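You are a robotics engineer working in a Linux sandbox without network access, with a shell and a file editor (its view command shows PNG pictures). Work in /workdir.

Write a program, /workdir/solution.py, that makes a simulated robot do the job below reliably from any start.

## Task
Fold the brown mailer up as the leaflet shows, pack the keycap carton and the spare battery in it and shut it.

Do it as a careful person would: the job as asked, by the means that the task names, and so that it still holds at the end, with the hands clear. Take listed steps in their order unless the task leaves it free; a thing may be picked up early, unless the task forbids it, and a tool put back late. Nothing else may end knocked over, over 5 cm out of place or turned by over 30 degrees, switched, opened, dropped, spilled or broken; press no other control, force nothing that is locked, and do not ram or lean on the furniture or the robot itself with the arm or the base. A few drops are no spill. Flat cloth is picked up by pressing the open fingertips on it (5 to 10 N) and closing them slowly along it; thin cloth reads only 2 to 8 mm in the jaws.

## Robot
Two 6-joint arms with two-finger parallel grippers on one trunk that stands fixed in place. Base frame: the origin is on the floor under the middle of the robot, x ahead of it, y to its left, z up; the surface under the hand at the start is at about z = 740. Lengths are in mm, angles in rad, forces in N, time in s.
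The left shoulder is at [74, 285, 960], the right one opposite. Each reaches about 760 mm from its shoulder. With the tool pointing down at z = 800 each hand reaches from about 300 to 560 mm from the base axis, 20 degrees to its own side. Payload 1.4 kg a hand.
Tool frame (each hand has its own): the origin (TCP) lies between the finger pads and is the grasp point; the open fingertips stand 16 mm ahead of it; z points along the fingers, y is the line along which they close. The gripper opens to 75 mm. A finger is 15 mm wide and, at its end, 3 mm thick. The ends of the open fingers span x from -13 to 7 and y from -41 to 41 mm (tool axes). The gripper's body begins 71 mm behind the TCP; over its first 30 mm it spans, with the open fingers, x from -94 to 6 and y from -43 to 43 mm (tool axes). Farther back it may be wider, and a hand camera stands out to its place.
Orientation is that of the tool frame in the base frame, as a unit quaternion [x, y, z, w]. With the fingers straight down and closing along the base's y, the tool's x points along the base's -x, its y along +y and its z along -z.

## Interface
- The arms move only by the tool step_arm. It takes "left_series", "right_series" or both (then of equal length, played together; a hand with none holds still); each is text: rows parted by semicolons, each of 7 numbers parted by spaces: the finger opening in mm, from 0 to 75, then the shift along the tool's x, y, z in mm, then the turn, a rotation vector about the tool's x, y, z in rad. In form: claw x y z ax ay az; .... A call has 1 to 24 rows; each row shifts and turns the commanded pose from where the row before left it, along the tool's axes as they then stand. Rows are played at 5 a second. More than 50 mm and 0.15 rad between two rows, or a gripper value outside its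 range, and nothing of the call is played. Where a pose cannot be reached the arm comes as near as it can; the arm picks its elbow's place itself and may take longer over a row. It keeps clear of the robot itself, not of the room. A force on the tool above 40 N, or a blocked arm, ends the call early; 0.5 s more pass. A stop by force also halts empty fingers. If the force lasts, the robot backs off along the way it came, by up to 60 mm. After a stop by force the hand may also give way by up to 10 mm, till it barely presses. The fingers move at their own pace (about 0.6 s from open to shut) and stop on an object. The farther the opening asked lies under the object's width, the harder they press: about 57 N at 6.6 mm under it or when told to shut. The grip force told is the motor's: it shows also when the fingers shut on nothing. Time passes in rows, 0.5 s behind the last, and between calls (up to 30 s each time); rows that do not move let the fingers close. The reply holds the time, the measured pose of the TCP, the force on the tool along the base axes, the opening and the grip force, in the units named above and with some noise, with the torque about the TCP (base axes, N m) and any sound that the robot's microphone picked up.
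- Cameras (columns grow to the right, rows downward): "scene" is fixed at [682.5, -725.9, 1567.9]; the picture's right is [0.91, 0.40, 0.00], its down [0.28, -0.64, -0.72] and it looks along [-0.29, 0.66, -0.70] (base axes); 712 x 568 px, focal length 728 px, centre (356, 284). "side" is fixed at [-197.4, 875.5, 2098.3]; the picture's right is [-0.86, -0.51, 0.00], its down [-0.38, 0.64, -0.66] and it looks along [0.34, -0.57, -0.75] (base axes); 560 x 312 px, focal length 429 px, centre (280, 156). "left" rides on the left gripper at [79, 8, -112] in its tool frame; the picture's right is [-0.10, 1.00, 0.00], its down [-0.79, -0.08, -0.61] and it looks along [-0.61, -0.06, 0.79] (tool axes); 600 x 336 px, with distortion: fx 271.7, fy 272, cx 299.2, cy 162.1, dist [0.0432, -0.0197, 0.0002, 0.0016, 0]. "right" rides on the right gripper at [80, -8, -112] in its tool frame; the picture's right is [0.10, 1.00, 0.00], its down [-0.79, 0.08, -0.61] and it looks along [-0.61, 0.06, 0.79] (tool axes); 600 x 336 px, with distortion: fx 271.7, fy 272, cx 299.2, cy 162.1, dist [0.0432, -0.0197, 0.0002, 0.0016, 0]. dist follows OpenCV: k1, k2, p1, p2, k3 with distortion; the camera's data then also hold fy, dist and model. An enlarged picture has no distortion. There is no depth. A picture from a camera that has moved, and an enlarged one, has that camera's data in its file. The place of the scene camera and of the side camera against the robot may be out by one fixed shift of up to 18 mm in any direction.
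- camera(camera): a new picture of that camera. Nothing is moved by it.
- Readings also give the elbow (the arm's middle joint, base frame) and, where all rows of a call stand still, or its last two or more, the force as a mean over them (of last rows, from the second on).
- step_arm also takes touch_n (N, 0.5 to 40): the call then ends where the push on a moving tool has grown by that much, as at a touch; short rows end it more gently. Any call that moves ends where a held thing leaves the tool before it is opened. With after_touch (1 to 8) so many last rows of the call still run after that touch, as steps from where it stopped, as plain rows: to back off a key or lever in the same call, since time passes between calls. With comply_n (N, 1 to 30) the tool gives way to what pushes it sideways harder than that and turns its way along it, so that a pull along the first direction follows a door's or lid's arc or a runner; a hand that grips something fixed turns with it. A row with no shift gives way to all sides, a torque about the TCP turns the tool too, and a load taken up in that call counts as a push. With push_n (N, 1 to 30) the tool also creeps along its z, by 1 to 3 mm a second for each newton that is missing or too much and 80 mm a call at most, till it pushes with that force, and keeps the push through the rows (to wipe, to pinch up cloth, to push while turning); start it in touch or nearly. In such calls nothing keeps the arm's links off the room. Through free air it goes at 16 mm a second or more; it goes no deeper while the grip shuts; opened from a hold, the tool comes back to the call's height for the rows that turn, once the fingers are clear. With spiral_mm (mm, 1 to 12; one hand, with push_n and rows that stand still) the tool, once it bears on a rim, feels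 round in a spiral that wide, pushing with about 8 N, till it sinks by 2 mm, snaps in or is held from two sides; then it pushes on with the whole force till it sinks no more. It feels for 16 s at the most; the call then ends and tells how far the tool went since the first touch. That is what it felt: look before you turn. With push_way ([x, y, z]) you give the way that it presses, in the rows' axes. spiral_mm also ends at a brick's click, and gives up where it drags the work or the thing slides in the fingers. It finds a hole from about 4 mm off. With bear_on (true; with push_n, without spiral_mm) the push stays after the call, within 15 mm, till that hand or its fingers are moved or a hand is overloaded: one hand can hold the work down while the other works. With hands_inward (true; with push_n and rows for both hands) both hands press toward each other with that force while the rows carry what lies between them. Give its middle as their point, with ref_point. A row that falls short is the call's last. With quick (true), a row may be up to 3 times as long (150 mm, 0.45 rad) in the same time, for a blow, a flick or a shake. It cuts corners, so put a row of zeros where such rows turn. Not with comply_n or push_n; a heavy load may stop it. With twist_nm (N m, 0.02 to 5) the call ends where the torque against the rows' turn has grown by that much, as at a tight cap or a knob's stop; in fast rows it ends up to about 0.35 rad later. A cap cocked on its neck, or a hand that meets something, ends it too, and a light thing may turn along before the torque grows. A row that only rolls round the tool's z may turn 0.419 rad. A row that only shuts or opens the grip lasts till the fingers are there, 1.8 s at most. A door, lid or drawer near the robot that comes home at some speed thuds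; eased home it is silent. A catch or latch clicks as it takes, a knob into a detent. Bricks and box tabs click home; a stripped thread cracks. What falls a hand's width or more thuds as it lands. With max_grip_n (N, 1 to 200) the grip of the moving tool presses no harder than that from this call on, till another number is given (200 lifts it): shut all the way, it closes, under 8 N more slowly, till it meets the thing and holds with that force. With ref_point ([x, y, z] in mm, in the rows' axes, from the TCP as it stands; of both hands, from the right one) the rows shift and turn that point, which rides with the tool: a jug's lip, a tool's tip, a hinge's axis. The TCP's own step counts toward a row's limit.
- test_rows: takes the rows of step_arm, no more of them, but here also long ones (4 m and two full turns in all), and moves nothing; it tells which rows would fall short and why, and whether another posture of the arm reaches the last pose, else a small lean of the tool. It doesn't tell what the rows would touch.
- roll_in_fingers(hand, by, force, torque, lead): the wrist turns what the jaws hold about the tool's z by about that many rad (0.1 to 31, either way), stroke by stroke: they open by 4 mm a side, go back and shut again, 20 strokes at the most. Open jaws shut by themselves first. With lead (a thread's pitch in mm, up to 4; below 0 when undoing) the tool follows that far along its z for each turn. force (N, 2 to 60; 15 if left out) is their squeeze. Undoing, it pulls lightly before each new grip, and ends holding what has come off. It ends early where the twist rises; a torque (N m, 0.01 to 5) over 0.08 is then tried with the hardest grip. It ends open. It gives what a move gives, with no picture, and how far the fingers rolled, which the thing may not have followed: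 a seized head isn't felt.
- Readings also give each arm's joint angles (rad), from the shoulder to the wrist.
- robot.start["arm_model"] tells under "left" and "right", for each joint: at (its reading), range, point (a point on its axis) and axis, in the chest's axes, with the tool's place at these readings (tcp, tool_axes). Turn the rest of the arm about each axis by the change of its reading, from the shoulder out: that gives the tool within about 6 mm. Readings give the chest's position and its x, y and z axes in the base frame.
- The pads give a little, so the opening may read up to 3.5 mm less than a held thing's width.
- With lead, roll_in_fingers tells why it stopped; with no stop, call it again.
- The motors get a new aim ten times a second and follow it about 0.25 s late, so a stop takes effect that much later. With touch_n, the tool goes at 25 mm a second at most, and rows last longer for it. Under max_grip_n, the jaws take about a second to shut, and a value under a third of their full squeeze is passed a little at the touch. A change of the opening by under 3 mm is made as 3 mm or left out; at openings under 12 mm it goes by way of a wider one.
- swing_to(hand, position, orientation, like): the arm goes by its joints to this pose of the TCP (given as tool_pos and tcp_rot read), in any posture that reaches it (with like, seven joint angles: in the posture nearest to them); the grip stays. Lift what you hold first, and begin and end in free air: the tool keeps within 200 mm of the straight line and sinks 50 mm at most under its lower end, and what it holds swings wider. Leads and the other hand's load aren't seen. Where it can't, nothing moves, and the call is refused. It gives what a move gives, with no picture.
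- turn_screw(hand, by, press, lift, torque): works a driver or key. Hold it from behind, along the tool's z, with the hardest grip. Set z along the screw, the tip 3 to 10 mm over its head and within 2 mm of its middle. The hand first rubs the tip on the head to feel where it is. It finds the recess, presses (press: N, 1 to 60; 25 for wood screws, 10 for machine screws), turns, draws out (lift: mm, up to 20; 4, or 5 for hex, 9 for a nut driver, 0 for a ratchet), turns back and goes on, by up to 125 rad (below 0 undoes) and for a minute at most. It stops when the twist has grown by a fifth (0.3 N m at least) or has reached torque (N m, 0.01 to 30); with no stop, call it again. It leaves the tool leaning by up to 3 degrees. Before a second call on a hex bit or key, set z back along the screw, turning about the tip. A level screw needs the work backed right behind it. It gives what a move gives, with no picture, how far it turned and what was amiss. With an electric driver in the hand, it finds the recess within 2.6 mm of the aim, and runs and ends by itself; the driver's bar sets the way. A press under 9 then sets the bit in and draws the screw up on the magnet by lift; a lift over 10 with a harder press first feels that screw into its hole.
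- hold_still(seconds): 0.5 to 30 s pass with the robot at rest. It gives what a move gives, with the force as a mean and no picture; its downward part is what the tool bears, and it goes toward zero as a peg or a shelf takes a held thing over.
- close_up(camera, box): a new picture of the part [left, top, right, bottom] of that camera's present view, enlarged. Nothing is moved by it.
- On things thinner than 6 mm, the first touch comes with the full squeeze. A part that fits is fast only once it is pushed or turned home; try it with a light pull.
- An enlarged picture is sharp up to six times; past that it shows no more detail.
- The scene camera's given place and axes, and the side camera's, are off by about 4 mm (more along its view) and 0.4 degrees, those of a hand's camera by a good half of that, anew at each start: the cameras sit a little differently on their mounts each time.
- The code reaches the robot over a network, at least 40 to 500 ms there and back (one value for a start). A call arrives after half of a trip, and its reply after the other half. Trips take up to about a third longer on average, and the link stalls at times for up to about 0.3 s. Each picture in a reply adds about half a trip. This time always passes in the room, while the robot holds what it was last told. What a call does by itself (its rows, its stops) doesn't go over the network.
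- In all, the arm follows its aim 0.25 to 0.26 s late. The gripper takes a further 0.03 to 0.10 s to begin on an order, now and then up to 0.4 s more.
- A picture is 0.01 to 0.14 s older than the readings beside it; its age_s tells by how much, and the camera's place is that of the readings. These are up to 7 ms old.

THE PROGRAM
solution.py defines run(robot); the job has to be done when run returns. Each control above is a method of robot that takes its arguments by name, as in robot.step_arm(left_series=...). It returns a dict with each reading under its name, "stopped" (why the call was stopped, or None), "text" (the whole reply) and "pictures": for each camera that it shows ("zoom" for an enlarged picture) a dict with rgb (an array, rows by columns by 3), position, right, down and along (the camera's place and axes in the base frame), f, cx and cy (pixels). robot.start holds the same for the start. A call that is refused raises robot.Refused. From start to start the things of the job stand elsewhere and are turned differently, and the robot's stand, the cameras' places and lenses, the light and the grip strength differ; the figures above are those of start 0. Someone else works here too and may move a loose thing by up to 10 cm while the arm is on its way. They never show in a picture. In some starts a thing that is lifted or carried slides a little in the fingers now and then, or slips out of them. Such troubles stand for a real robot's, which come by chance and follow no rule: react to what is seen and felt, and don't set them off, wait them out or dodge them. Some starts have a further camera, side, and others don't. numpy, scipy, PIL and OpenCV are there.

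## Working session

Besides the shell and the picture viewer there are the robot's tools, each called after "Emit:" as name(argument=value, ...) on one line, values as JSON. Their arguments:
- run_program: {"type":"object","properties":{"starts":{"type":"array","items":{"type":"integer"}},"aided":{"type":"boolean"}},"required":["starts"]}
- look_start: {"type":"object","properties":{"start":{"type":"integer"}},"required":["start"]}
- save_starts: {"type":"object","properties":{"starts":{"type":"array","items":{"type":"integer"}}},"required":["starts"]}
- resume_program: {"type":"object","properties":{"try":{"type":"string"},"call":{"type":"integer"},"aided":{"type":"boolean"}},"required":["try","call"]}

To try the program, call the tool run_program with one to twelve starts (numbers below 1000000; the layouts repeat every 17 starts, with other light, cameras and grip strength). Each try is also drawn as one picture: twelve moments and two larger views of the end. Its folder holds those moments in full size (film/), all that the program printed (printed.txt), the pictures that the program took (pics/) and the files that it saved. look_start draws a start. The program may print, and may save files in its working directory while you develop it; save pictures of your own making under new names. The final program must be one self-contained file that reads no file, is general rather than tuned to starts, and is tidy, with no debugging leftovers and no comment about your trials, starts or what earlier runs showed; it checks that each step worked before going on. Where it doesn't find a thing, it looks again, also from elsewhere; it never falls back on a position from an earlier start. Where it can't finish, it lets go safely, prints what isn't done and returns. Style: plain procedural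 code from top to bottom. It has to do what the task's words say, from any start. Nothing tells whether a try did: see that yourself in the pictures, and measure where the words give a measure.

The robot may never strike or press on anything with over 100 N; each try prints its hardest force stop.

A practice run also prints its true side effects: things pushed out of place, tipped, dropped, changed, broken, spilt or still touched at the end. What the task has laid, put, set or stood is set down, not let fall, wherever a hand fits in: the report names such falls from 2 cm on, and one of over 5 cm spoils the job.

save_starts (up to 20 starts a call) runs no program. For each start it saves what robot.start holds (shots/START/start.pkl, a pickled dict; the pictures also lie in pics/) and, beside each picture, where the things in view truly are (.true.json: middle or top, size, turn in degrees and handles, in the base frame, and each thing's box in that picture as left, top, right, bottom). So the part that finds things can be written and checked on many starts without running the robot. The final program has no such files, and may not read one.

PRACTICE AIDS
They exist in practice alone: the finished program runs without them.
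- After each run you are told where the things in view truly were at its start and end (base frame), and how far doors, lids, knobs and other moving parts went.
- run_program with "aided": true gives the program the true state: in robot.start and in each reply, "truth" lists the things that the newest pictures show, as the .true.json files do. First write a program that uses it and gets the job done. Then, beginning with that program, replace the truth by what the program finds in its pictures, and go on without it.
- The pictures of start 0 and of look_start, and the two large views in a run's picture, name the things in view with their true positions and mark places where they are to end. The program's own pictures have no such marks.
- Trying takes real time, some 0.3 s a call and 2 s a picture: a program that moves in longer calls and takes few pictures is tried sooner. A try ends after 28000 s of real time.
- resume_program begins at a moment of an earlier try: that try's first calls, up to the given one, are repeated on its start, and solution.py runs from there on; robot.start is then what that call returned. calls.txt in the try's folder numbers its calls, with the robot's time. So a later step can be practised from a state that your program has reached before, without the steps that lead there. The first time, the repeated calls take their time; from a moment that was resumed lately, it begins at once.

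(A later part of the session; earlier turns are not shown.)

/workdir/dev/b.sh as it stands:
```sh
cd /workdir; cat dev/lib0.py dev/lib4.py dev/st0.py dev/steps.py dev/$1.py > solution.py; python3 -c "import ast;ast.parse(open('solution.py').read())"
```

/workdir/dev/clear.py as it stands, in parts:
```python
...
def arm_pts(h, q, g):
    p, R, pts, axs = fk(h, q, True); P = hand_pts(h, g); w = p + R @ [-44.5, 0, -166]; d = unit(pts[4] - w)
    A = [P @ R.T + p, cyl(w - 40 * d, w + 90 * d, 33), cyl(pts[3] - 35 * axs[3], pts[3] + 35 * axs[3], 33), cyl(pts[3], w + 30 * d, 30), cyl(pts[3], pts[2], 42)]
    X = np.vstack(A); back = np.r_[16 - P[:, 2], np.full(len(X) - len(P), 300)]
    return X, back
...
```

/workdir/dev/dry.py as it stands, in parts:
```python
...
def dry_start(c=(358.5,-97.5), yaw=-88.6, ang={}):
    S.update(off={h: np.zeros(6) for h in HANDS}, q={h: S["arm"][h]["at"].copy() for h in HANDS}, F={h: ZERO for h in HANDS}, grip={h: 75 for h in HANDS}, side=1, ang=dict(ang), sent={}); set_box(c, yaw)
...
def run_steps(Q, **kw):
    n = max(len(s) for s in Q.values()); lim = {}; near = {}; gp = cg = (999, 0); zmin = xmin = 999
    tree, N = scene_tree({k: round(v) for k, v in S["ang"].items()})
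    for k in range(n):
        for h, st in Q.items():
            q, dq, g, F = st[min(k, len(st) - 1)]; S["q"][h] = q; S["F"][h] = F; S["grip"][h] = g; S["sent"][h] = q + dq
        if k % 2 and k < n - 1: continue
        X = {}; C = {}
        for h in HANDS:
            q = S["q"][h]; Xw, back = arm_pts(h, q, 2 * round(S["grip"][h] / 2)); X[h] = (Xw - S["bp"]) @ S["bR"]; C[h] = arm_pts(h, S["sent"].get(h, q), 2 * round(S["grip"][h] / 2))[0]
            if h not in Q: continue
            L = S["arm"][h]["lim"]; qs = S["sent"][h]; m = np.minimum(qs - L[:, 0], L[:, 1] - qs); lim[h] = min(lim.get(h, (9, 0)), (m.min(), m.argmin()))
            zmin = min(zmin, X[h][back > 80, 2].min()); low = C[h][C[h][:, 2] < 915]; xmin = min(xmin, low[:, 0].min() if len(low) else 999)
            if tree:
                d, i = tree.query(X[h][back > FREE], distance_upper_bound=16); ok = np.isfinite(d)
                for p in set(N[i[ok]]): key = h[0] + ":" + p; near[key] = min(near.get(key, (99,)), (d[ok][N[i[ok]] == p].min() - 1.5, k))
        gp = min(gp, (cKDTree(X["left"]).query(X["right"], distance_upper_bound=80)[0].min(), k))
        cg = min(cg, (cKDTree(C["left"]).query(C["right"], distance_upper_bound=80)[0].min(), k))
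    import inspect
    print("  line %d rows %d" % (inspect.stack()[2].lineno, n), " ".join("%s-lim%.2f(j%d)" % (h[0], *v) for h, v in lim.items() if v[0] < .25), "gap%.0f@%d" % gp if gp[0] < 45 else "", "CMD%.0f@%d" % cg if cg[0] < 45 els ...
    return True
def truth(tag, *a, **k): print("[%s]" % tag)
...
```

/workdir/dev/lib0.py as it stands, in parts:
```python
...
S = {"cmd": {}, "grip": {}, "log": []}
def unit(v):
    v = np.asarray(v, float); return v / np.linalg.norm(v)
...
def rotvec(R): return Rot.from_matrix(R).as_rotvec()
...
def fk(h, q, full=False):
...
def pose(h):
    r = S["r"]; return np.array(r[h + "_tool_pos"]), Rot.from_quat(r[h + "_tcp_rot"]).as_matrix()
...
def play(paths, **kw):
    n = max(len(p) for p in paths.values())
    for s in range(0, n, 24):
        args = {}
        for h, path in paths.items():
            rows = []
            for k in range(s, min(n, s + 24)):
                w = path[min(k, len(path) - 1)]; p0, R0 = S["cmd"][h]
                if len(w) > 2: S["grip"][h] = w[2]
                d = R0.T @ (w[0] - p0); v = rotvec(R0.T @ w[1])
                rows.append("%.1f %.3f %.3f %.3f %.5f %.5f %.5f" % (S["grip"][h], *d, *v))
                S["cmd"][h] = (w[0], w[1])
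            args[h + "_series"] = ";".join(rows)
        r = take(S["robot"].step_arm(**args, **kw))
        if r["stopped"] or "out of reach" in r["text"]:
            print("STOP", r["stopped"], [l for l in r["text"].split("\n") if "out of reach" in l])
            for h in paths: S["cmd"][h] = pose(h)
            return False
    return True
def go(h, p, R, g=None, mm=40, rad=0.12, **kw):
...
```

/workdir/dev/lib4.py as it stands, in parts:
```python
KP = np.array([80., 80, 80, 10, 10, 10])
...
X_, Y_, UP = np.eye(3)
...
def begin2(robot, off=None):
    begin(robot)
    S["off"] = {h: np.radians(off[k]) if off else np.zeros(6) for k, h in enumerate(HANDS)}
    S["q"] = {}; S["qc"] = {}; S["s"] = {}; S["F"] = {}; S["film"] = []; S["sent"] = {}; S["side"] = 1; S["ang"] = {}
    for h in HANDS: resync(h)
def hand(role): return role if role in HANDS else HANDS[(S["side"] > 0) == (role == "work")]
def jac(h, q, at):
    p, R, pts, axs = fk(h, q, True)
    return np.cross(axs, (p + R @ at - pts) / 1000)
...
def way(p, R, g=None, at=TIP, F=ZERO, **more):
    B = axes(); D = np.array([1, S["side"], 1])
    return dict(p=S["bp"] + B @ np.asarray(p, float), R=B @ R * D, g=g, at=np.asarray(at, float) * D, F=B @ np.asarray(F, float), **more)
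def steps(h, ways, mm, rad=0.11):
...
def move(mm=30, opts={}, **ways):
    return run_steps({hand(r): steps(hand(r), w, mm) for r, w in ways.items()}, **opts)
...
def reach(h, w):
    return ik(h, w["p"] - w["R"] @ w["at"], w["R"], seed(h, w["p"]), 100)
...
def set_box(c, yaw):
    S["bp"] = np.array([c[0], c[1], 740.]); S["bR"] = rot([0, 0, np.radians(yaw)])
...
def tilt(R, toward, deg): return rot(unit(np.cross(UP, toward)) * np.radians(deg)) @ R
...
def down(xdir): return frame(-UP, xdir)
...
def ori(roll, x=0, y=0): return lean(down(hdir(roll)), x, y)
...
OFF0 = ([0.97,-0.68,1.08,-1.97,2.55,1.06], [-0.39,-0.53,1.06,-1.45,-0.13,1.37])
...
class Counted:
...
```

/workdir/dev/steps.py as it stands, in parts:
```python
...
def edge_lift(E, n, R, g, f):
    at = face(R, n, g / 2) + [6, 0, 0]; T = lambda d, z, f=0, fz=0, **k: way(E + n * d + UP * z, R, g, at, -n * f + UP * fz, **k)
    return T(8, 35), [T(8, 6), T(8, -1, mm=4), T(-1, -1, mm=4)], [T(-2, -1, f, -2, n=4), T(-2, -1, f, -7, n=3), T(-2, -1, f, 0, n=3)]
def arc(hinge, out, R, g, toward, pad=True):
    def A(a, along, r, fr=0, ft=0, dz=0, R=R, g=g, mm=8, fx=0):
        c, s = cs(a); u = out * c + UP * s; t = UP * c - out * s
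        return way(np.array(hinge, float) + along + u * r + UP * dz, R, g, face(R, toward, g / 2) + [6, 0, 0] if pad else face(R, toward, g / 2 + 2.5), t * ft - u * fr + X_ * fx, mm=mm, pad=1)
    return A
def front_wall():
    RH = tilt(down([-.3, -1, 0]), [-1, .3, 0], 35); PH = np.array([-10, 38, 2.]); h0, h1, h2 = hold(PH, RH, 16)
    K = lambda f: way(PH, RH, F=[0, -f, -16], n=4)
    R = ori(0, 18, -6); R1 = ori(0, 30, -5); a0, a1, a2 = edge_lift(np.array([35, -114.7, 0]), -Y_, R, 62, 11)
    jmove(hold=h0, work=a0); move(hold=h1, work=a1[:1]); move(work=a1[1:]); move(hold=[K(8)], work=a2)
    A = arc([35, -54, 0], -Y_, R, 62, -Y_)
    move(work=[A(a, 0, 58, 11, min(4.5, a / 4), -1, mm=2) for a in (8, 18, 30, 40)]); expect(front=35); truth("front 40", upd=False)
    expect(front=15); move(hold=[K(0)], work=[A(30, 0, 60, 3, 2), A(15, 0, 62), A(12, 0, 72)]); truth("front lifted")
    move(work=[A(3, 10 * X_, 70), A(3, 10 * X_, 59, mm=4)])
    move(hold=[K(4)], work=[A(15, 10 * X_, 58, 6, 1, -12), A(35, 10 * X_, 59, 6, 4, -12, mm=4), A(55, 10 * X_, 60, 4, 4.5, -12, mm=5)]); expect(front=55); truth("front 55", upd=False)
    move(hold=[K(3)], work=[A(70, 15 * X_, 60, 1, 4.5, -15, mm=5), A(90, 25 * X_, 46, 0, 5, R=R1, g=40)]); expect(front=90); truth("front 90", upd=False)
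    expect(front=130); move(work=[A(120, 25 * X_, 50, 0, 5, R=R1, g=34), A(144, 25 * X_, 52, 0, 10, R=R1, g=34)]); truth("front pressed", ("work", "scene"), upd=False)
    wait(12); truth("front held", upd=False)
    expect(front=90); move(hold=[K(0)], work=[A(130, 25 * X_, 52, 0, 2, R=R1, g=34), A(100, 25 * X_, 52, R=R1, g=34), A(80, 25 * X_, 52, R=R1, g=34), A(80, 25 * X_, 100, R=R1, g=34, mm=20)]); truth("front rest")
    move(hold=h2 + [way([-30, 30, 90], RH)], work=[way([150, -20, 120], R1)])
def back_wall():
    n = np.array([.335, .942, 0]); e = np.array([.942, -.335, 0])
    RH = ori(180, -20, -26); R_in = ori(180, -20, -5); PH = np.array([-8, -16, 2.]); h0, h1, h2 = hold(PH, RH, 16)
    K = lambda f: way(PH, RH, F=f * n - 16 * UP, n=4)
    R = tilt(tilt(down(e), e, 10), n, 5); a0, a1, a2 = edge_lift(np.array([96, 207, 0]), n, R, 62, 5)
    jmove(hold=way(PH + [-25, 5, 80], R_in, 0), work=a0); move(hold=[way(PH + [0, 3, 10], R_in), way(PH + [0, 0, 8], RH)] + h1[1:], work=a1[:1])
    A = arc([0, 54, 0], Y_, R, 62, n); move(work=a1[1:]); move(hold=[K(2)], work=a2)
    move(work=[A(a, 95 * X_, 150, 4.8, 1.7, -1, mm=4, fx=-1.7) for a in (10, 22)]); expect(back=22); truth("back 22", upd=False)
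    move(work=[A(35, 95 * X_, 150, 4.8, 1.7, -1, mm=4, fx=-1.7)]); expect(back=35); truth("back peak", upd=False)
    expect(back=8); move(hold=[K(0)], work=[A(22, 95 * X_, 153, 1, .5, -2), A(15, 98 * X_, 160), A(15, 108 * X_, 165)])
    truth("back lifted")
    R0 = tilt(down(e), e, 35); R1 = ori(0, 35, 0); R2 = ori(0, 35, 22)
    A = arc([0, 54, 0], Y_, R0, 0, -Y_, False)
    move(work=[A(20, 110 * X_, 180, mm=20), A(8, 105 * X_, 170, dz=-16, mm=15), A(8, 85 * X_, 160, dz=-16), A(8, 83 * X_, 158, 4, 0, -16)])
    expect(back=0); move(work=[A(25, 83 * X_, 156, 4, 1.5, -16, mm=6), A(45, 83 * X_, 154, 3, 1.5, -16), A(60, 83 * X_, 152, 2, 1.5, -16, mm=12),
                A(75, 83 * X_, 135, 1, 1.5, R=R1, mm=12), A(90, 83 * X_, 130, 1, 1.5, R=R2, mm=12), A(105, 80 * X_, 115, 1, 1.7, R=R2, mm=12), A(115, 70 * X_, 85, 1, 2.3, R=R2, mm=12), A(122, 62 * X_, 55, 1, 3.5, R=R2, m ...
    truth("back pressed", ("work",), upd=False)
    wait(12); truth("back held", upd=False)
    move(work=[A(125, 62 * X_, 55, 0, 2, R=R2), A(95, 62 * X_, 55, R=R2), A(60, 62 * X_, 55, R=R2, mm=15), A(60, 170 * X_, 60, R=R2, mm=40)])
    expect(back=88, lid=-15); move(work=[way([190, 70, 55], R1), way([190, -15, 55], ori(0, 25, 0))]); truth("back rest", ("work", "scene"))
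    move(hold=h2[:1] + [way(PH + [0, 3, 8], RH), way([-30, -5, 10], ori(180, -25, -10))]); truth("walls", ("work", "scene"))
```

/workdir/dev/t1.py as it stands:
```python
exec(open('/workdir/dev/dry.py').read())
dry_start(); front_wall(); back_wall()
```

```bash
cd /workdir; head -5 runs/035_start0/printed.txt | cut -c1-700; sed -n 1,8p runs/035_start0/calls.txt
```

```text
STOP stopped in row 10 (right hand): the arm was blocked (hand on something outside); the commanded pose is now the measured one []
[front 40 t=17 #7] box [-3 26  0] +4  | H -10 41 5 (1 -10 -17) W 10 24 84 (-0.0 -1.4 -1.4)
[front lifted t=19 #9] box [-3 26  0] +4  | H -9 15 0 (-0 -1 -15) W 25 -113 22 (-0.2 -2.2 1.8)
[front 55 t=25 #12] box [0 0 0] +0  | H -11 16 1 (-2 -3 -14) W 30 2 69 (-0.3 -0.6 -2.1)
[front 90 t=27 #14] box [0 0 0] +0  | H -10 17 1 (-2 -1 -14) W 52 18 75 (-0.3 -1.0 -1.0)
1 3.6 s step_arm
2 5.9 s step_arm
3 7.5 s step_arm
4 10.8 s step_arm
5 16.3 s step_arm
6 17.1 s step_arm
7 17.2 s camera
8 19.3 s step_arm
```

```bash
cd /workdir; cat > dev/t2.py <<'E'
exec(open('/workdir/dev/dry.py').read())
dry_start()
def defl(tag,h,w):
    q,e=reach(h,w); dq=jac(h,q,w['at'])@w['F']/KP; a=fk(h,q); b=fk(h,q+dq)
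    print(tag,'tcp',S['bR'].T@(b[0]-a[0]),'%.0f mm'%np.linalg.norm(b[0]-a[0]),'%.1f deg'%np.degrees(np.linalg.norm(rotvec(b[1]@a[1].T))),'dq',np.degrees(dq),'tau',(dq*KP))
for tag,R,f in (('031',ori(0,0,-4),10),('032',ori(0,0,-5),11),('035',ori(0,18,-6),11)):
    for w in edge_lift(np.array([35,-114.7,0]),-Y_,R,62,f)[2]: defl(tag,'right',w)
    for a in (20,40): defl(tag+' a%d'%a,'right',arc([35,-54,0],-Y_,R,62,-Y_)(a,0,58,f,4.5))
RH0=tilt(down([-.3, -1, 0]), [-1, .3, 0], 35)
defl('hold','left',way([-10,38,2],RH0,F=[0,-8,-16]));defl('hold','left',way([-10,38,2],RH0,F=[0,0,-16]));defl('hold','left',way([-8,-16,2],ori(180,-20,-26),F=[0,0,-16]))
defl('press','right',arc([0,54,0],Y_,ori(0,35,22),0,-Y_,False)(146,62*X_,55,0,13))
E
python3 dev/t2.py; grep -h STOP runs/*/printed.txt | cut -c1-150 | sort | uniq -c
```

```text
031 tcp [-24.9  64.5  18.7] 72 mm 15.5 deg dq [ -1.1  -0.8  -2.2 -10.9   7.1  -2.8] tau [-1.6 -1.1 -3.  -1.9  1.2 -0.5]
031 tcp [-26.1  63.1  13. ] 69 mm 15.2 deg dq [ -1.1   0.   -1.8 -12.2   6.4  -2.7] tau [-1.6  0.  -2.5 -2.1  1.1 -0.5]
031 tcp [-24.5  65.1  21. ] 73 mm 15.6 deg dq [ -1.1  -1.1  -2.3 -10.4   7.3  -2.9] tau [-1.6 -1.6 -3.2 -1.8  1.3 -0.5]
031 a20 tcp [-24.8  70.4  24.9] 79 mm 17.0 deg dq [ -1.3  -1.3  -2.5 -11.3   8.   -3.1] tau [-1.8 -1.7 -3.6 -2.   1.4 -0.5]
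031 a40 tcp [-23.5  66.9  19.1] 73 mm 16.1 deg dq [ -1.2  -0.5  -2.1 -12.1   7.1  -3. ] tau [-1.7 -0.7 -2.9 -2.1  1.2 -0.5]
032 tcp [-27.   69.9  22.3] 78 mm 16.9 deg dq [ -1.3  -0.9  -2.4 -11.9   7.8  -3.1] tau [-1.8 -1.2 -3.3 -2.1  1.4 -0.5]
032 tcp [-28.   68.1  16.5] 75 mm 16.5 deg dq [ -1.3  -0.1  -2.  -13.    7.1  -3. ] tau [-1.8 -0.1 -2.7 -2.3  1.2 -0.5]
032 tcp [-26.6  70.6  24.7] 79 mm 17.0 deg dq [ -1.3  -1.2  -2.5 -11.4   8.1  -3.1] tau [-1.8 -1.7 -3.5 -2.   1.4 -0.5]
032 a20 tcp [-26.7  75.3  28.3] 85 mm 18.3 deg dq [ -1.4  -1.3  -2.7 -12.3   8.7  -3.4] tau [-1.9 -1.8 -3.8 -2.1  1.5 -0.6]
032 a40 tcp [-24.9  70.4  21.3] 78 mm 17.1 deg dq [ -1.3  -0.5  -2.1 -12.9   7.5  -3.1] tau [-1.8 -0.6 -3.  -2.3  1.3 -0.5]
035 tcp [-22.2  80.8  35.3] 91 mm 19.1 deg dq [ -1.3  -1.1  -2.8 -13.1   7.2  -3.2] tau [-1.8 -1.5 -3.9 -2.3  1.3 -0.6]
035 tcp [-16.4  74.8  27.6] 81 mm 17.6 deg dq [ -1.3  -0.3  -2.2 -12.6   7.6  -3.3] tau [-1.8 -0.3 -3.1 -2.2  1.3 -0.6]
035 tcp [-24.4  83.2  38.5] 95 mm 19.7 deg dq [ -1.3  -1.4  -3.  -13.2   7.1  -3.2] tau [-1.8 -1.9 -4.2 -2.3  1.2 -0.6]
035 a20 tcp [-24.6  88.5  43.7] 102 mm 21.2 deg dq [ -1.4  -1.5  -3.2 -14.4   7.5  -3.4] tau [-1.9 -2.  -4.5 -2.5  1.3 -0.6]
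035 a40 tcp [-17.3  79.2  33.9] 88 mm 18.9 deg dq [ -1.3  -0.6  -2.4 -13.6   7.3  -3.3] tau [-1.8 -0.8 -3.4 -2.4  1.3 -0.6]
hold tcp [-53.  -73.8 -68.4] 114 mm 20.1 deg dq [ 2.3  6.5  4.3  9.3  5.1 -1.8] tau [ 3.2  9.1  6.   1.6  0.9 -0.3]
hold tcp [-46.5 -17.8 -70.7] 86 mm 13.3 deg dq [ 0.   5.5  2.8  1.3 10.1 -2.3] tau [ 0.   7.7  3.9  0.2  1.8 -0.4]
hold tcp [-59.1 -47.2 -60.6] 97 mm 16.7 deg dq [ 0.   5.2  3.1  7.7 -5.1  1.7] tau [ 0.   7.3  4.3  1.4 -0.9  0.3]
press tcp [ 17.1 -51.4 -17.8] 57 mm 12.8 deg dq [0.7 3.4 3.  5.3 3.8 0.8] tau [1.  4.7 4.2 0.9 0.7 0.1]
      1 STOP None ["left hand out of reach, approached as far as the arm can: row 14 (row 14: the arm can't take that pose from this posture; short by 18.0 mm
      3 STOP None ["right hand out of reach, approached as far as the arm can: row 1 (row 1: the arm would meet the robot's body; short by 10.0 mm and 0.087 r
      1 STOP None ["right hand out of reach, approached as far as the arm can: row 1 (row 1: the arm would meet the robot's body; short by 3.0 mm and 0.105 ra
      2 STOP None ["right hand out of reach, approached as far as the arm can: row 1 (row 1: the arm would meet the robot's body; short by 5.0 mm and 0.105 ra
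      1 STOP None ["right hand out of reach, approached as far as the arm can: row 1 (row 1: the arm would meet the robot's body; short by 7.0 mm and 0.07 rad
      2 STOP None ["right hand out of reach, approached as far as the arm can: row 1 (row 1: the arm would meet the robot's body; short by 8.0 mm and 0.07 rad
      1 STOP None ["right hand out of reach, approached as far as the arm can: row 1 (row 1: the arm would meet the robot's body; short by 8.0 mm and 0.087 ra
      1 STOP None ["right hand out of reach, approached as far as the arm can: row 1 (row 1: the arm would meet the robot's body; short by 9.0 mm and 0.087 ra
      2 STOP None ["right hand out of reach, approached as far as the arm can: row 1 (row 1: the arm would meet the robot's body; short by 9.0 mm and 0.105 ra
      1 STOP None ["right hand out of reach, approached as far as the arm can: row 16 (row 16: the arm would meet the robot's body; short by 6.0 mm and 0.017 
      1 STOP None ["right hand out of reach, approached as far as the arm can: row 2 (row 2: the arm would meet the robot's body; short by 13.0 mm and 0.035 r
      1 STOP None ["right hand out of reach, approached as far as the arm can: row 2 (row 2: the arm would meet the robot's body; short by 16.0 mm and 0.0 rad
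      1 STOP None ["right hand out of reach, approached as far as the arm can: row 7 (row 7: the arm would meet the robot's body; short by 0.0 mm and 0.052 ra
      1 STOP None ['left hand out of reach, approached as far as the arm can: row 1 (row 1: the arm would meet the other arm; short by 38.0 mm and 0.105 rad)'
      1 STOP None ['left hand out of reach, approached as far as the arm can: row 10 (row 10: the arm would meet the other arm; short by 12.0 mm and 0.052 rad
      1 STOP None ['left hand out of reach, approached as far as the arm can: row 4 (row 4: the arm would meet the other arm; short by 7.0 mm and 0.017 rad)']
      1 STOP None ['left hand out of reach, approached as far as the arm can: row 9 (row 9: the arm would meet the other arm; short by 4.0 mm and 0.017 rad)']
      1 STOP None ['right hand out of reach, approached as far as the arm can: row 1 (row 1: the arm would meet the other arm; short by 10.0 mm and 0.035 rad)
      2 STOP None ['right hand out of reach, approached as far as the arm can: row 1 (row 1: the arm would meet the other arm; short by 11.0 mm and 0.035 rad)
      1 STOP None ['right hand out of reach, approached as far as the arm can: row 1 (row 1: the arm would meet the other arm; short by 13.0 mm and 0.035 rad)
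      1 STOP None ['right hand out of reach, approached as far as the arm can: row 1 (row 1: the arm would meet the other arm; short by 16.0 mm and 0.052 rad)
      1 STOP None ['right hand out of reach, approached as far as the arm can: row 1 (row 1: the arm would meet the other arm; short by 19.0 mm and 0.07 rad)'
      1 STOP None ['right hand out of reach, approached as far as the arm can: row 1 (row 1: the arm would meet the other arm; short by 2.0 mm and 0.105 rad)'
      1 STOP None ['right hand out of reach, approached as far as the arm can: row 1 (row 1: the arm would meet the other arm; short by 21.0 mm and 0.052 rad)
      1 STOP None ['right hand out of reach, approached as far as the arm can: row 1 (row 1: the arm would meet the other arm; short by 3.0 mm and 0.0 rad)']
      1 STOP None ['right hand out of reach, approached as far as the arm can: row 1 (row 1: the arm would meet the other arm; short by 32.0 mm and 0.087 rad)
      1 STOP None ['right hand out of reach, approached as far as the arm can: row 1 (row 1: the arm would meet the other arm; short by 33.0 mm and 0.105 rad)
      1 STOP None ['right hand out of reach, approached as far as the arm can: row 1 (row 1: the arm would meet the other arm; short by 5.0 mm and 0.0 rad)']
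      1 STOP None ['right hand out of reach, approached as far as the arm can: row 1 (row 1: the arm would meet the other arm; short by 7.0 mm and 0.0 rad)']
      2 STOP None ['right hand out of reach, approached as far as the arm can: row 1 (row 1: the arm would meet the other arm; short by 7.0 mm and 0.017 rad)'
      1 STOP None ['right hand out of reach, approached as far as the arm can: row 1 (row 1: the arm would meet the other arm; short by 8.0 mm and 0.017 rad)'
      1 STOP None ['right hand out of reach, approached as far as the arm can: row 1 (row 1: the arm would meet the other arm; short by 8.0 mm and 0.035 rad)'
      1 STOP None ['right hand out of reach, approached as far as the arm can: row 1 (row 1: the arm would meet the other arm; short by 9.0 mm and 0.0 rad)']
      1 STOP None ['right hand out of reach, approached as far as the arm can: row 1 (row 1: the arm would meet the other arm; short by 9.0 mm and 0.017 rad)'
      1 STOP None ['right hand out of reach, approached as far as the arm can: row 14 (row 14: the arm would meet the other arm; short by 3.0 mm and 0.0 rad)'
      1 STOP None ['right hand out of reach, approached as far as the arm can: row 3 (row 3: the arm would meet the other arm; short by 9.0 mm and 0.035 rad)'
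      1 STOP None ['right hand out of reach, approached as far as the arm can: row 7 (row 7: the arm would meet the other arm; short by 8.0 mm and 0.0 rad)']
      1 STOP stopped in row 1 (left hand): the arm was blocked (hand on something outside); the commanded pose is now the measured one ['left hand out of reac
      1 STOP stopped in row 10 (right hand): the arm was blocked (hand on something outside); the commanded pose is now the measured one []
      1 STOP stopped in row 12 (left hand): the arm was blocked; the commanded pose is now the measured one []
      1 STOP stopped in row 12 (left hand): the force on the tool passed its limit at 40 N (the readings are from after the stop); the commanded pose is now t
      1 STOP stopped in row 2 (left hand): the arm was blocked (hand on something outside); the commanded pose is now the measured one ['left hand out of reac
      1 STOP stopped in row 4 (left hand): the arm was blocked (hand on something outside); the commanded pose is now the measured one ['right hand out of rea
      2 STOP stopped in row 4 (left hand): the arm was blocked; the commanded pose is now the measured one []
      1 STOP stopped in row 5 (right hand): the force on the tool passed its limit at 40 N (the readings are from after the stop); the commanded pose is now t
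```

```bash
cd /workdir; python3 - <<'E'
s=open('dev/dry.py').read()
s=s.replace('''            if h not in Q: continue
''','''            if h not in Q: continue
            dqm = max(dqm, (np.degrees(np.abs(S["sent"][h] - q).max()), np.degrees(np.linalg.norm(rotvec(fk(h, q)[1] @ fk(h, S["sent"][h])[1].T))), h[0]))
''').replace("gp = cg = (999, 0);","gp = cg = (999, 0); dqm = (0, 0, '');").replace('''"z%.0f" % zmin''','''"dq%.1f/%.1f%s" % dqm if dqm[0] > 9.5 or dqm[1] > 16 else "", "z%.0f" % zmin''')
open('dev/dry.py','w').write(s)
s=open('dev/lib0.py').read()
s=s.replace('''            for h in paths: S["cmd"][h] = pose(h)
''','''            for h in paths: S["cmd"][h] = pose(h)
            if S.get("strict", True): raise Halt
''').replace("def unit(v)","class Halt(Exception): pass\ndef unit(v)",1)
open('dev/lib0.py','w').write(s)
s=open('dev/lib4.py').read()
s+='''def need(**k):
    for n, (lo, hi) in k.items():
        if not lo <= S["ang"].get(n, 0) <= hi: print("NEED", n); raise Halt
def run(robot):
    try: main(robot)
    except Halt: truth("halt", ("left", "right", "scene"))
'''
open('dev/lib4.py','w').write(s)
open('dev/dry.py','a').write('def need(**k): pass\n')
s=open('dev/steps.py').read()
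s=s.replace("def front_wall():\n","def front_wall():\n    S['side'] = -1\n").replace("def back_wall():\n","def back_wall():\n    S['side'] = 1\n")
s=s.replace('truth("front lifted")','truth("front lifted"); need(front=(5, 99))').replace('truth("back lifted")','truth("back lifted"); need(back=(1.5, 99))')
s=s.replace("move(hold=h2 + [way([-30, 30, 90], RH)], work=[way([150, -20, 120], R1)])","move(hold=h2 + [way([-60, 30, 90], RH), way([-150, 30, 100], RH)], work=[way([150, -20, 120], R1)])")
open('dev/steps.py','w').write(s)
E
python3 dev/t1.py | grep -v '^\[' | awk 'NF>4'; cat > dev/e18.py <<'E'
def main(robot):
    begin2(Counted(robot), OFF0); set_box([358.5, -97.5], -88.6)
    front_wall(); back_wall()
E
sh dev/b.sh e18
```

```text
  line 17 rows 10   CMD41@9 dq10.9/13.2l   
  line 19 rows 24   CMD41@23 dq11.0/15.8l   
  line 24 rows 7       l:front 10@6
  line 34 rows 13  gap42@0 CMD42@0 dq7.7/16.7l   l:front -1@6
  line 35 rows 10       l:front -1@0
  line 36 rows 15 r-lim0.22(j3)      
  line 37 rows 9 r-lim0.21(j3)      
  line 38 rows 10 r-lim0.23(j3)   dq7.7/16.7l   l:front -1@0
  line 42 rows 13       r:wingR 6@12
  line 43 rows 39 r-lim0.06(j3) gap36@38 CMD35@38    
  line 47 rows 13 r-lim0.08(j3) gap41@0 CMD44@0    
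  line 48 rows 7 r-lim0.24(j3)      
  line 49 rows 8       l:front -1@0
```

Emit:
run_program(starts=[0], aided=true)

```text
start 0: the program ran to its end; ended at 19 s after 11 calls; force stops 0; side effects: spares box is still touched; picture: runs/036_start0/film.png
truly, at the start (base frame, mm): brown mailer middle [357.0, -96.0, 741.0], turned -88.0 degrees; keycap carton middle [335.0, -398.0, 748.0], turned -5.0 degrees; brown mailer inside top [361.0, -96.0, 743.0], turned -88.0 degrees; spare battery middle [322.0, 237.0, 749.0], turned -27.0 degrees; brown mailer left front ear middle [271.0, 10.0, 741.0], turned to -0.0 degrees (shut 90.0, open 0.0); brown mailer left outer wall middle [354.0, 23.0, 741.0], turned to -0.0 degrees (shut 90.0, open 0.0); brown mailer left wall top middle [353.0, 56.0, 741.0], turned to 0.0 degrees (shut 90.0, open 0.0); brown mailer left inner wall middle [352.0, 90.0, 741.0], turned to 0.0 degrees (shut 90.0, open 0.0); brown mailer front wall middle [273.0, -99.0, 741.0], turned to 0.0 degrees (shut 90.0, open 0.0); brown mailer left back ear middle [437.0, 15.0, 741.0], turned to 0.0 degrees (shut 90.0, open 0.0); brown mailer back wall middle [442.0, -94.0, 741.0], turned to -0.0 degrees (shut 90.0, open 0.0); brown mailer right front ear middle [277.0, -207.0, 741.0], turned to -0.0 degrees (shut 90.0, open 0.0); brown mailer left lid wing middle [522.0, 8.0, 741.0], turned to 0.0 degrees (shut 90.0, open 0.0); brown mailer right outer wall middle [360.0, -215.0, 741.0], turned to -0.0 degrees (shut 90.0, open 0.0); brown mailer lid middle [524.0, -92.0, 741.0], turned to -0.0 degrees (shut 90.0, open 0.0); brown mailer right back ear middle [443.0, -203.0, 741.0], turned to 0.0 degrees (shut 90.0,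 open 0.0)
truly, at the end (base frame, mm): brown mailer middle [364.0, -93.0, 741.0], turned -92.0 degrees; keycap carton middle [335.0, -398.0, 748.0], turned -5.0 degrees; brown mailer inside top [368.0, -94.0, 743.0], turned -92.0 degrees; spare battery middle [322.0, 237.0, 749.0], turned -27.0 degrees; brown mailer front wall middle [280.0, -90.0, 742.0], turned to 0.5 degrees (shut 90.0, open 0.0); brown mailer back wall middle [448.0, -97.0, 742.0], turned to 0.1 degrees (shut 90.0, open 0.0); brown mailer left front ear middle [285.0, 19.0, 742.0], turned to -0.0 degrees (shut 90.0, open 0.0); brown mailer right back ear middle [442.0, -206.0, 742.0], turned to 0.0 degrees (shut 90.0, open 0.0); brown mailer right outer wall middle [358.0, -212.0, 742.0], turned to 0.7 degrees (shut 90.0, open 0.0); brown mailer lid middle [531.0, -101.0, 742.0], turned to -0.1 degrees (shut 90.0, open 0.0); brown mailer left back ear middle [451.0, 12.0, 742.0], turned to 0.4 degrees (shut 90.0, open 0.0); brown mailer right wall top middle [357.0, -246.0, 742.0], turned to 0.1 degrees (shut 90.0, open 0.0); brown mailer right front ear middle [276.0, -198.0, 742.0], turned to 0.0 degrees (shut 90.0, open 0.0); brown mailer left outer wall middle [369.0, 25.0, 742.0], turned to 0.2 degrees (shut 90.0, open 0.0); brown mailer right lid wing middle [527.0, -200.0, 742.0], turned to 0.0 degrees (shut 90.0, open 0.0); brown mailer left wall top middle [370.0, 59.0, 742.0], turned to -0.2 degrees (shut 90.0, open 0.0)
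truly, parts that move: brown mailer left front ear turns from 90 (shut) to 0 (open) degrees: -0 at the start, -0 to -0 on the way, -0 at the end; brown mailer left outer wall turns from 90 (shut) to 0 (open) degrees: -0 at the start, -0 to 0.3 on the way, 0.2 at the end; brown mailer left wall top turns from 90 (shut) to 0 (open) degrees: 0 at the start, -0.2 to 0 on the way, -0.2 at the end; brown mailer left inner wall turns from 90 (shut) to 0 (open) degrees: 0 at the start, 0 to 0 on the way, 0 at the end; brown mailer front wall turns from 90 (shut) to 0 (open) degrees: 0 at the start, 0 to 16 on the way, 0.5 at the end; brown mailer left back ear turns from 90 (shut) to 0 (open) degrees: 0 at the start, 0 to 0.4 on the way, 0.4 at the end; brown mailer back wall turns from 90 (shut) to 0 (open) degrees: -0 at the start, -0 to 0.4 on the way, 0.1 at the end; brown mailer right front ear turns from 90 (shut) to 0 (open) degrees: -0 at the start, -0 to -0 on the way, 0 at the end
[front 40 t=16 #6] box [-3  6  1] -4 front=16 | H -10 32 -0 (-1 -8 -15) W 42 -66 26 (0.6 9.8 2.8)
[front lifted t=18 #8] box [-3  7  0] -4  | H -11 33 0 (-0 -0 -16) W 23 -102 19 (-0.0 -0.3 0.7)
NEED front
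[halt t=18 #11] box [0 0 0] +0  | H -11 33 0 (-0 -0 -16) W 23 -102 19 (-0.0 -0.3 0.7)
```

```bash
cd /workdir; cat > dev/t2.py <<'E'
exec(open('/workdir/dev/dry.py').read())
dry_start((355,-90),-90)
def sent(role,w,g):
    h=hand(role); q,e=reach(h,w); dq=jac(h,q,w['at'])@w['F']/KP; L=S['arm'][h]['lim']
    return arm_pts(h,q+dq,g)[0], arm_pts(h,q,g)[0], e, np.degrees(np.abs(dq).max()), np.degrees(np.linalg.norm(rotvec(fk(h,q)[1]@fk(h,q+dq)[1].T))), np.minimum(q+dq-L[:,0],L[:,1]-q-dq).min(), jac(h,q,w['at'])
for side in (1,-1):
  S['side']=side
  for lx in (0,12,22):
    R=ori(0,lx,-5); B=[sent('work',arc([22,-54,0],-Y_,R,62,-Y_)(a,0,58,11,4.5),62) for a in (15,35)]; T=[(cKDTree(b[0]),cKDTree(b[1])) for b in B]; out=[]
    C=B[0][6].T@(B[0][6]/KP[:,None])*1000
    for r,x,y in itertools.product((180,210,240,270,300,330),(0,-10,-20,-30),(0,10,20,30)):
        a=sent('hold',way([5,44,2],ori(r,x,y),F=[0,-8,-21]),0)
        if a[2]>1 or a[5]<.1 or a[3]>11: continue
        out.append((min(min(t[0].query(a[0])[0].min(),t[1].query(a[1])[0].min()) for t in T),r,x,y,a[3],a[4],a[5]))
    print('side',side,'lx',lx,'dq %.1f/%.1f'%B[0][3:5],'Czz %.1f'%C[2,2])
    for o in sorted(out)[::-1][:3]: print('    gap %.0f roll %d lean %d %d dq %.1f/%.1f lim %.2f'%o)
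E
python3 dev/t2.py
```

```text
side 1 lx 0 dq 10.8/17.4 Czz 1.2
    gap 2 roll 300 lean -30 10 dq 10.8/25.8 lim 0.70
    gap 2 roll 270 lean -20 10 dq 8.4/20.9 lim 0.36
    gap 2 roll 270 lean -30 10 dq 9.5/23.8 lim 0.64
side 1 lx 12 dq 12.6/19.4 Czz 1.1
    gap 4 roll 270 lean -30 10 dq 9.5/23.8 lim 0.64
    gap 3 roll 300 lean -30 10 dq 10.8/25.8 lim 0.70
    gap 2 roll 180 lean -30 20 dq 8.4/21.8 lim 0.37
side 1 lx 22 dq 13.7/21.1 Czz 1.3
    gap 20 roll 270 lean -30 10 dq 9.5/23.8 lim 0.64
    gap 10 roll 240 lean -30 10 dq 9.3/23.2 lim 0.60
    gap 7 roll 210 lean -30 20 dq 8.4/19.4 lim 0.24
side -1 lx 0 dq 11.2/14.7 Czz 2.6
    gap 4 roll 210 lean -30 20 dq 6.8/14.8 lim 0.57
    gap 3 roll 270 lean -20 20 dq 8.6/12.6 lim 0.48
    gap 3 roll 330 lean 0 20 dq 6.8/12.0 lim 0.33
side -1 lx 12 dq 10.9/16.2 Czz 2.5
    gap 4 roll 300 lean -20 20 dq 10.9/15.0 lim 0.51
    gap 4 roll 270 lean -30 10 dq 10.6/18.6 lim 0.79
    gap 3 roll 330 lean 0 20 dq 6.8/12.0 lim 0.33
side -1 lx 22 dq 10.7/17.4 Czz 2.8
    gap 24 roll 240 lean -30 20 dq 9.1/14.1 lim 0.57
    gap 20 roll 270 lean -30 10 dq 10.6/18.6 lim 0.79
    gap 19 roll 240 lean -30 30 dq 9.5/11.1 lim 0.32
```

```bash
cd /workdir; python3 - <<'E'
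s=open('dev/steps.py').read()
s=s.replace("S['side'] = -1\n","S['side'] = 1\n").replace("R = ori(0, 18, -6); R1","R = ori(0, 0, -5); R1").replace("K(8)","K(6.5)").replace("np.array([35, -114.7, 0]), -Y_, R, 62, 11)","np.array([46, -114.7, 0]), -Y_, R, 62, 10.5)").replace("A = arc([35, -54","A = arc([46, -54")
s=s.replace("[T(-2, -1, f, -2, n=4), T(-2, -1, f, -7, n=3), T(-2, -1, f, 0, n=3)]","[T(-2, -1, f * .6, -7, n=4), T(-2, -1, f, -2, n=3), T(-2, -1, f, 0, n=2)]")
s=s.replace("A(a, 0, 58, 11, min(4.5, a / 4), -1, mm=2) for a in (8, 18, 30, 40)","A(a, 0, 58, 10.5, min(4.8, a / 3.5), -1, mm=2) for a in (8, 18, 28, 36)")
s=s.replace("10 * X_, 70), A(3, 10 * X_","0, 70), A(3, 0").replace("A(15, 10 * X_","A(15, 0").replace("A(35, 10 * X_","A(35, 0").replace("A(55, 10 * X_","A(55, 0").replace("A(70, 15 * X_","A(70, 5 * X_").replace("25 * X_","15 * X_")
s=s.replace("move(hold=h2 + [way([-60, 30, 90], RH), way([-150, 30, 100], RH)], work","move(hold=h2 + [way([-40, 30, 90], RH)], work")
open('dev/steps.py','w').write(s)
E
python3 dev/t1.py | grep -v '^\[' | awk 'NF>4' | head -7; sh dev/b.sh e18
```

```text
  line 17 rows 16  gap44@15 CMD44@15    
  line 17 rows 8  gap40@0 CMD40@0 dq10.1/13.3l   
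  line 17 rows 9   CMD25@8 dq11.6/16.4r   
  line 19 rows 21  gap44@8 CMD15@20 dq12.9/17.5r   
  line 20 rows 7  gap44@4 CMD30@0 dq10.1/13.3l   
  line 21 rows 5  gap44@4     
  line 22 rows 13  gap44@4 CMD30@12    
```

Emit:
run_program(starts=[0], aided=true)

```text
start 0: the program ran to its end; ended at 69 s after 35 calls; force stops 1, the hardest at 46 N; side effects: spares box is still touched; spares box right dust is still touched; spares box front is still touched; picture: runs/037_start0/film.png
truly, at the start (base frame, mm): brown mailer middle [357.0, -96.0, 741.0], turned -88.0 degrees; keycap carton middle [335.0, -398.0, 748.0], turned -5.0 degrees; brown mailer inside top [361.0, -96.0, 743.0], turned -88.0 degrees; spare battery middle [322.0, 237.0, 749.0], turned -27.0 degrees; brown mailer left front ear middle [271.0, 10.0, 741.0], turned to -0.0 degrees (shut 90.0, open 0.0); brown mailer left outer wall middle [354.0, 23.0, 741.0], turned to -0.0 degrees (shut 90.0, open 0.0); brown mailer left wall top middle [353.0, 56.0, 741.0], turned to 0.0 degrees (shut 90.0, open 0.0); brown mailer left inner wall middle [352.0, 90.0, 741.0], turned to 0.0 degrees (shut 90.0, open 0.0); brown mailer front wall middle [273.0, -99.0, 741.0], turned to 0.0 degrees (shut 90.0, open 0.0); brown mailer left back ear middle [437.0, 15.0, 741.0], turned to 0.0 degrees (shut 90.0, open 0.0); brown mailer back wall middle [442.0, -94.0, 741.0], turned to -0.0 degrees (shut 90.0, open 0.0); brown mailer right front ear middle [277.0, -207.0, 741.0], turned to -0.0 degrees (shut 90.0, open 0.0); brown mailer left lid wing middle [522.0, 8.0, 741.0], turned to 0.0 degrees (shut 90.0, open 0.0); brown mailer right outer wall middle [360.0, -215.0, 741.0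], turned to -0.0 degrees (shut 90.0, open 0.0); brown mailer lid middle [524.0, -92.0, 741.0], turned to -0.0 degrees (shut 90.0, open 0.0); brown mailer right back ear middle [443.0, -203.0, 741.0], turned to 0.0 degrees (shut 90.0, open 0.0)
truly, at the end (base frame, mm): brown mailer middle [361.0, -99.0, 741.0], turned -85.0 degrees; keycap carton middle [335.0, -398.0, 748.0], turned -5.0 degrees; brown mailer inside top [365.0, -99.0, 743.0], turned -85.0 degrees; spare battery middle [322.0, 237.0, 749.0], turned -27.0 degrees; brown mailer right lid wing middle [536.0, -183.0, 742.0], turned to -0.4 degrees (shut 90.0, open 0.0); brown mailer front wall middle [299.0, -104.0, 771.0], turned to 74.7 degrees (shut 90.0, open 0.0); brown mailer right back ear middle [453.0, -200.0, 742.0], turned to 0.1 degrees (shut 90.0, open 0.0); brown mailer back wall middle [445.0, -92.0, 742.0], turned to 1.3 degrees (shut 90.0, open 0.0); brown mailer left front ear middle [285.0, 3.0, 768.0], turned to -11.4 degrees (shut 90.0, open 0.0); brown mailer lid middle [527.0, -84.0, 742.0], turned to -2.0 degrees (shut 90.0, open 0.0); brown mailer left outer wall middle [350.0, 20.0, 742.0], turned to 0.1 degrees (shut 90.0, open 0.0); brown mailer tuck flap middle [606.0, -78.0, 742.0], turned to 1.2 degrees (shut 90.0, open 0.0); brown mailer right front ear middle [304.0, -212.0, 768.0], turned to -11.4 degrees (shut 90.0, open 0.0); brown mailer right outer wall middle [371.0, -217.0, 742.0], turned to 0.0 degrees (shut 90.0, open 0.0); brown mailer left back ear middle [434.0, 17.0, 742.0], turned to 0.0 degrees (shut 90.0, open 0.0); brown mailer left wall top middle [347.0, 53.0, 742.0], turned to -0.0 degrees (shut 90.0, open 0.0)
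truly, parts that move: brown mailer left front ear turns from 90 (shut) to 0 (open) degrees: -0 at the start, -25.6 to -0 on the way, -11.4 at the end; brown mailer left outer wall turns from 90 (shut) to 0 (open) degrees: -0 at the start, -0 to 0.3 on the way, 0.1 at the end; brown mailer left wall top turns from 90 (shut) to 0 (open) degrees: 0 at the start, 0 to 0 on the way, -0 at the end; brown mailer left inner wall turns from 90 (shut) to 0 (open) degrees: 0 at the start, 0 to 0 on the way, -0 at the end; brown mailer front wall turns from 90 (shut) to 0 (open) degrees: 0 at the start, 0 to 145.7 on the way, 74.7 at the end; brown mailer left back ear turns from 90 (shut) to 0 (open) degrees: 0 at the start, 0 to 0 on the way, 0 at the end; brown mailer back wall turns from 90 (shut) to 0 (open) degrees: -0 at the start, -0 to 23.8 on the way, 1.3 at the end; brown mailer right front ear turns from 90 (shut) to 0 (open) degrees: -0 at the start, -25.6 to -0 on the way, -11.4 at the end
[front 40 t=15 #6] box [2 2 0] +2 front=30 | H -13 34 -0 (-1 -7 -14) W 47 -67 34 (-1.6 10.3 0.8)
[front lifted t=17 #8] box [2 2 0] +2 front=10 | H -13 39 1 (0 -1 -16) W 36 -97 17 (-0.2 -0.3 1.1)
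[front 55 t=22 #11] box [1 1 0] +0 front=47 | H -13 35 1 (-0 -4 -15) W 42 -60 39 (-0.4 6.2 0.3)
[front 90 t=25 #13] box [1 2 1] +1 front=100 | H -13 37 1 (0 -3 -15) W 49 -21 57 (1.4 3.5 0.7)
[front pressed t=27 #16] box [1 2 0] +1 front=143 fearL=-18 fearR=-18 | H -13 38 1 (0 -3 -15) W 57 13 39 (-1.1 6.5 -10.5)
[front held t=40 #18] box [1 2 0] +1 front=146 fearL=-26 fearR=-26 | H -12 38 1 (0 -3 -15) W 59 14 36 (-1.0 6.1 -9.2)
[front rest t=44 #20] box [1 2 0] +1 front=87 fearL=-12 fearR=-12 | H -13 39 1 (1 -1 -16) W 54 -58 105 (-0.7 0.6 -1.8)
UNREACHABLE j right [ 584.  -182.4  775. ] 1 [0.26, 1.39, 0.29, 1.44, 1.38, -1.03]
[back 22 t=61 #27] box [0 0 0] +0 back=13 front=75 fearL=-12 lid=11 fearR=-12 wingR=7 | H -9 -14 6 (1 2 -17) W 77 167 58 (-1.4 -5.4 0.2)
[back peak t=63 #29] box [0 0 0] +0 back=24 front=75 fearL=-12 lid=14 fearR=-12 wingR=8 | H -9 -14 6 (1 2 -17) W 78 152 86 (-1.3 -5.9 0.1)
[back lifted t=66 #31] box [0 0 0] +0 back=4 front=75 fearL=-12 lid=-2 fearR=-12 | H -10 -18 4 (1 1 -18) W 95 185 48 (0.1 -2.9 4.0)
UNREACHABLE right [110.  223.1  61.6] 333 [0.08, 2.06, 0.03, 1.54, 1.0, -1.17]
UNREACHABLE right [105.  222.3   7.7] 296 [0.09, 2.06, 0.03, 1.54, 1.0, -1.16]
UNREACHABLE right [ 85.  212.4   6.3] 294 [0.13, 2.06, 0.03, 1.54, 1.01, -1.11]
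UNREACHABLE right [ 83.  210.5   6. ] 293 [0.13, 2.06, 0.03, 1.54, 1.01, -1.11]
STOP stopped in row 7 (right hand): the force on the tool passed its limit at 46 N (the readings are from after the stop); the commanded pose is now the measured one []
[halt t=69 #35] box [0 0 0] +0 back=1 front=75 fearL=-11 lid=-2 fearR=-11 tuck=1 | H -6 -13 9 (1 0 -19) W 98 183 7 (-9.2 -12.3 -32.0)
```

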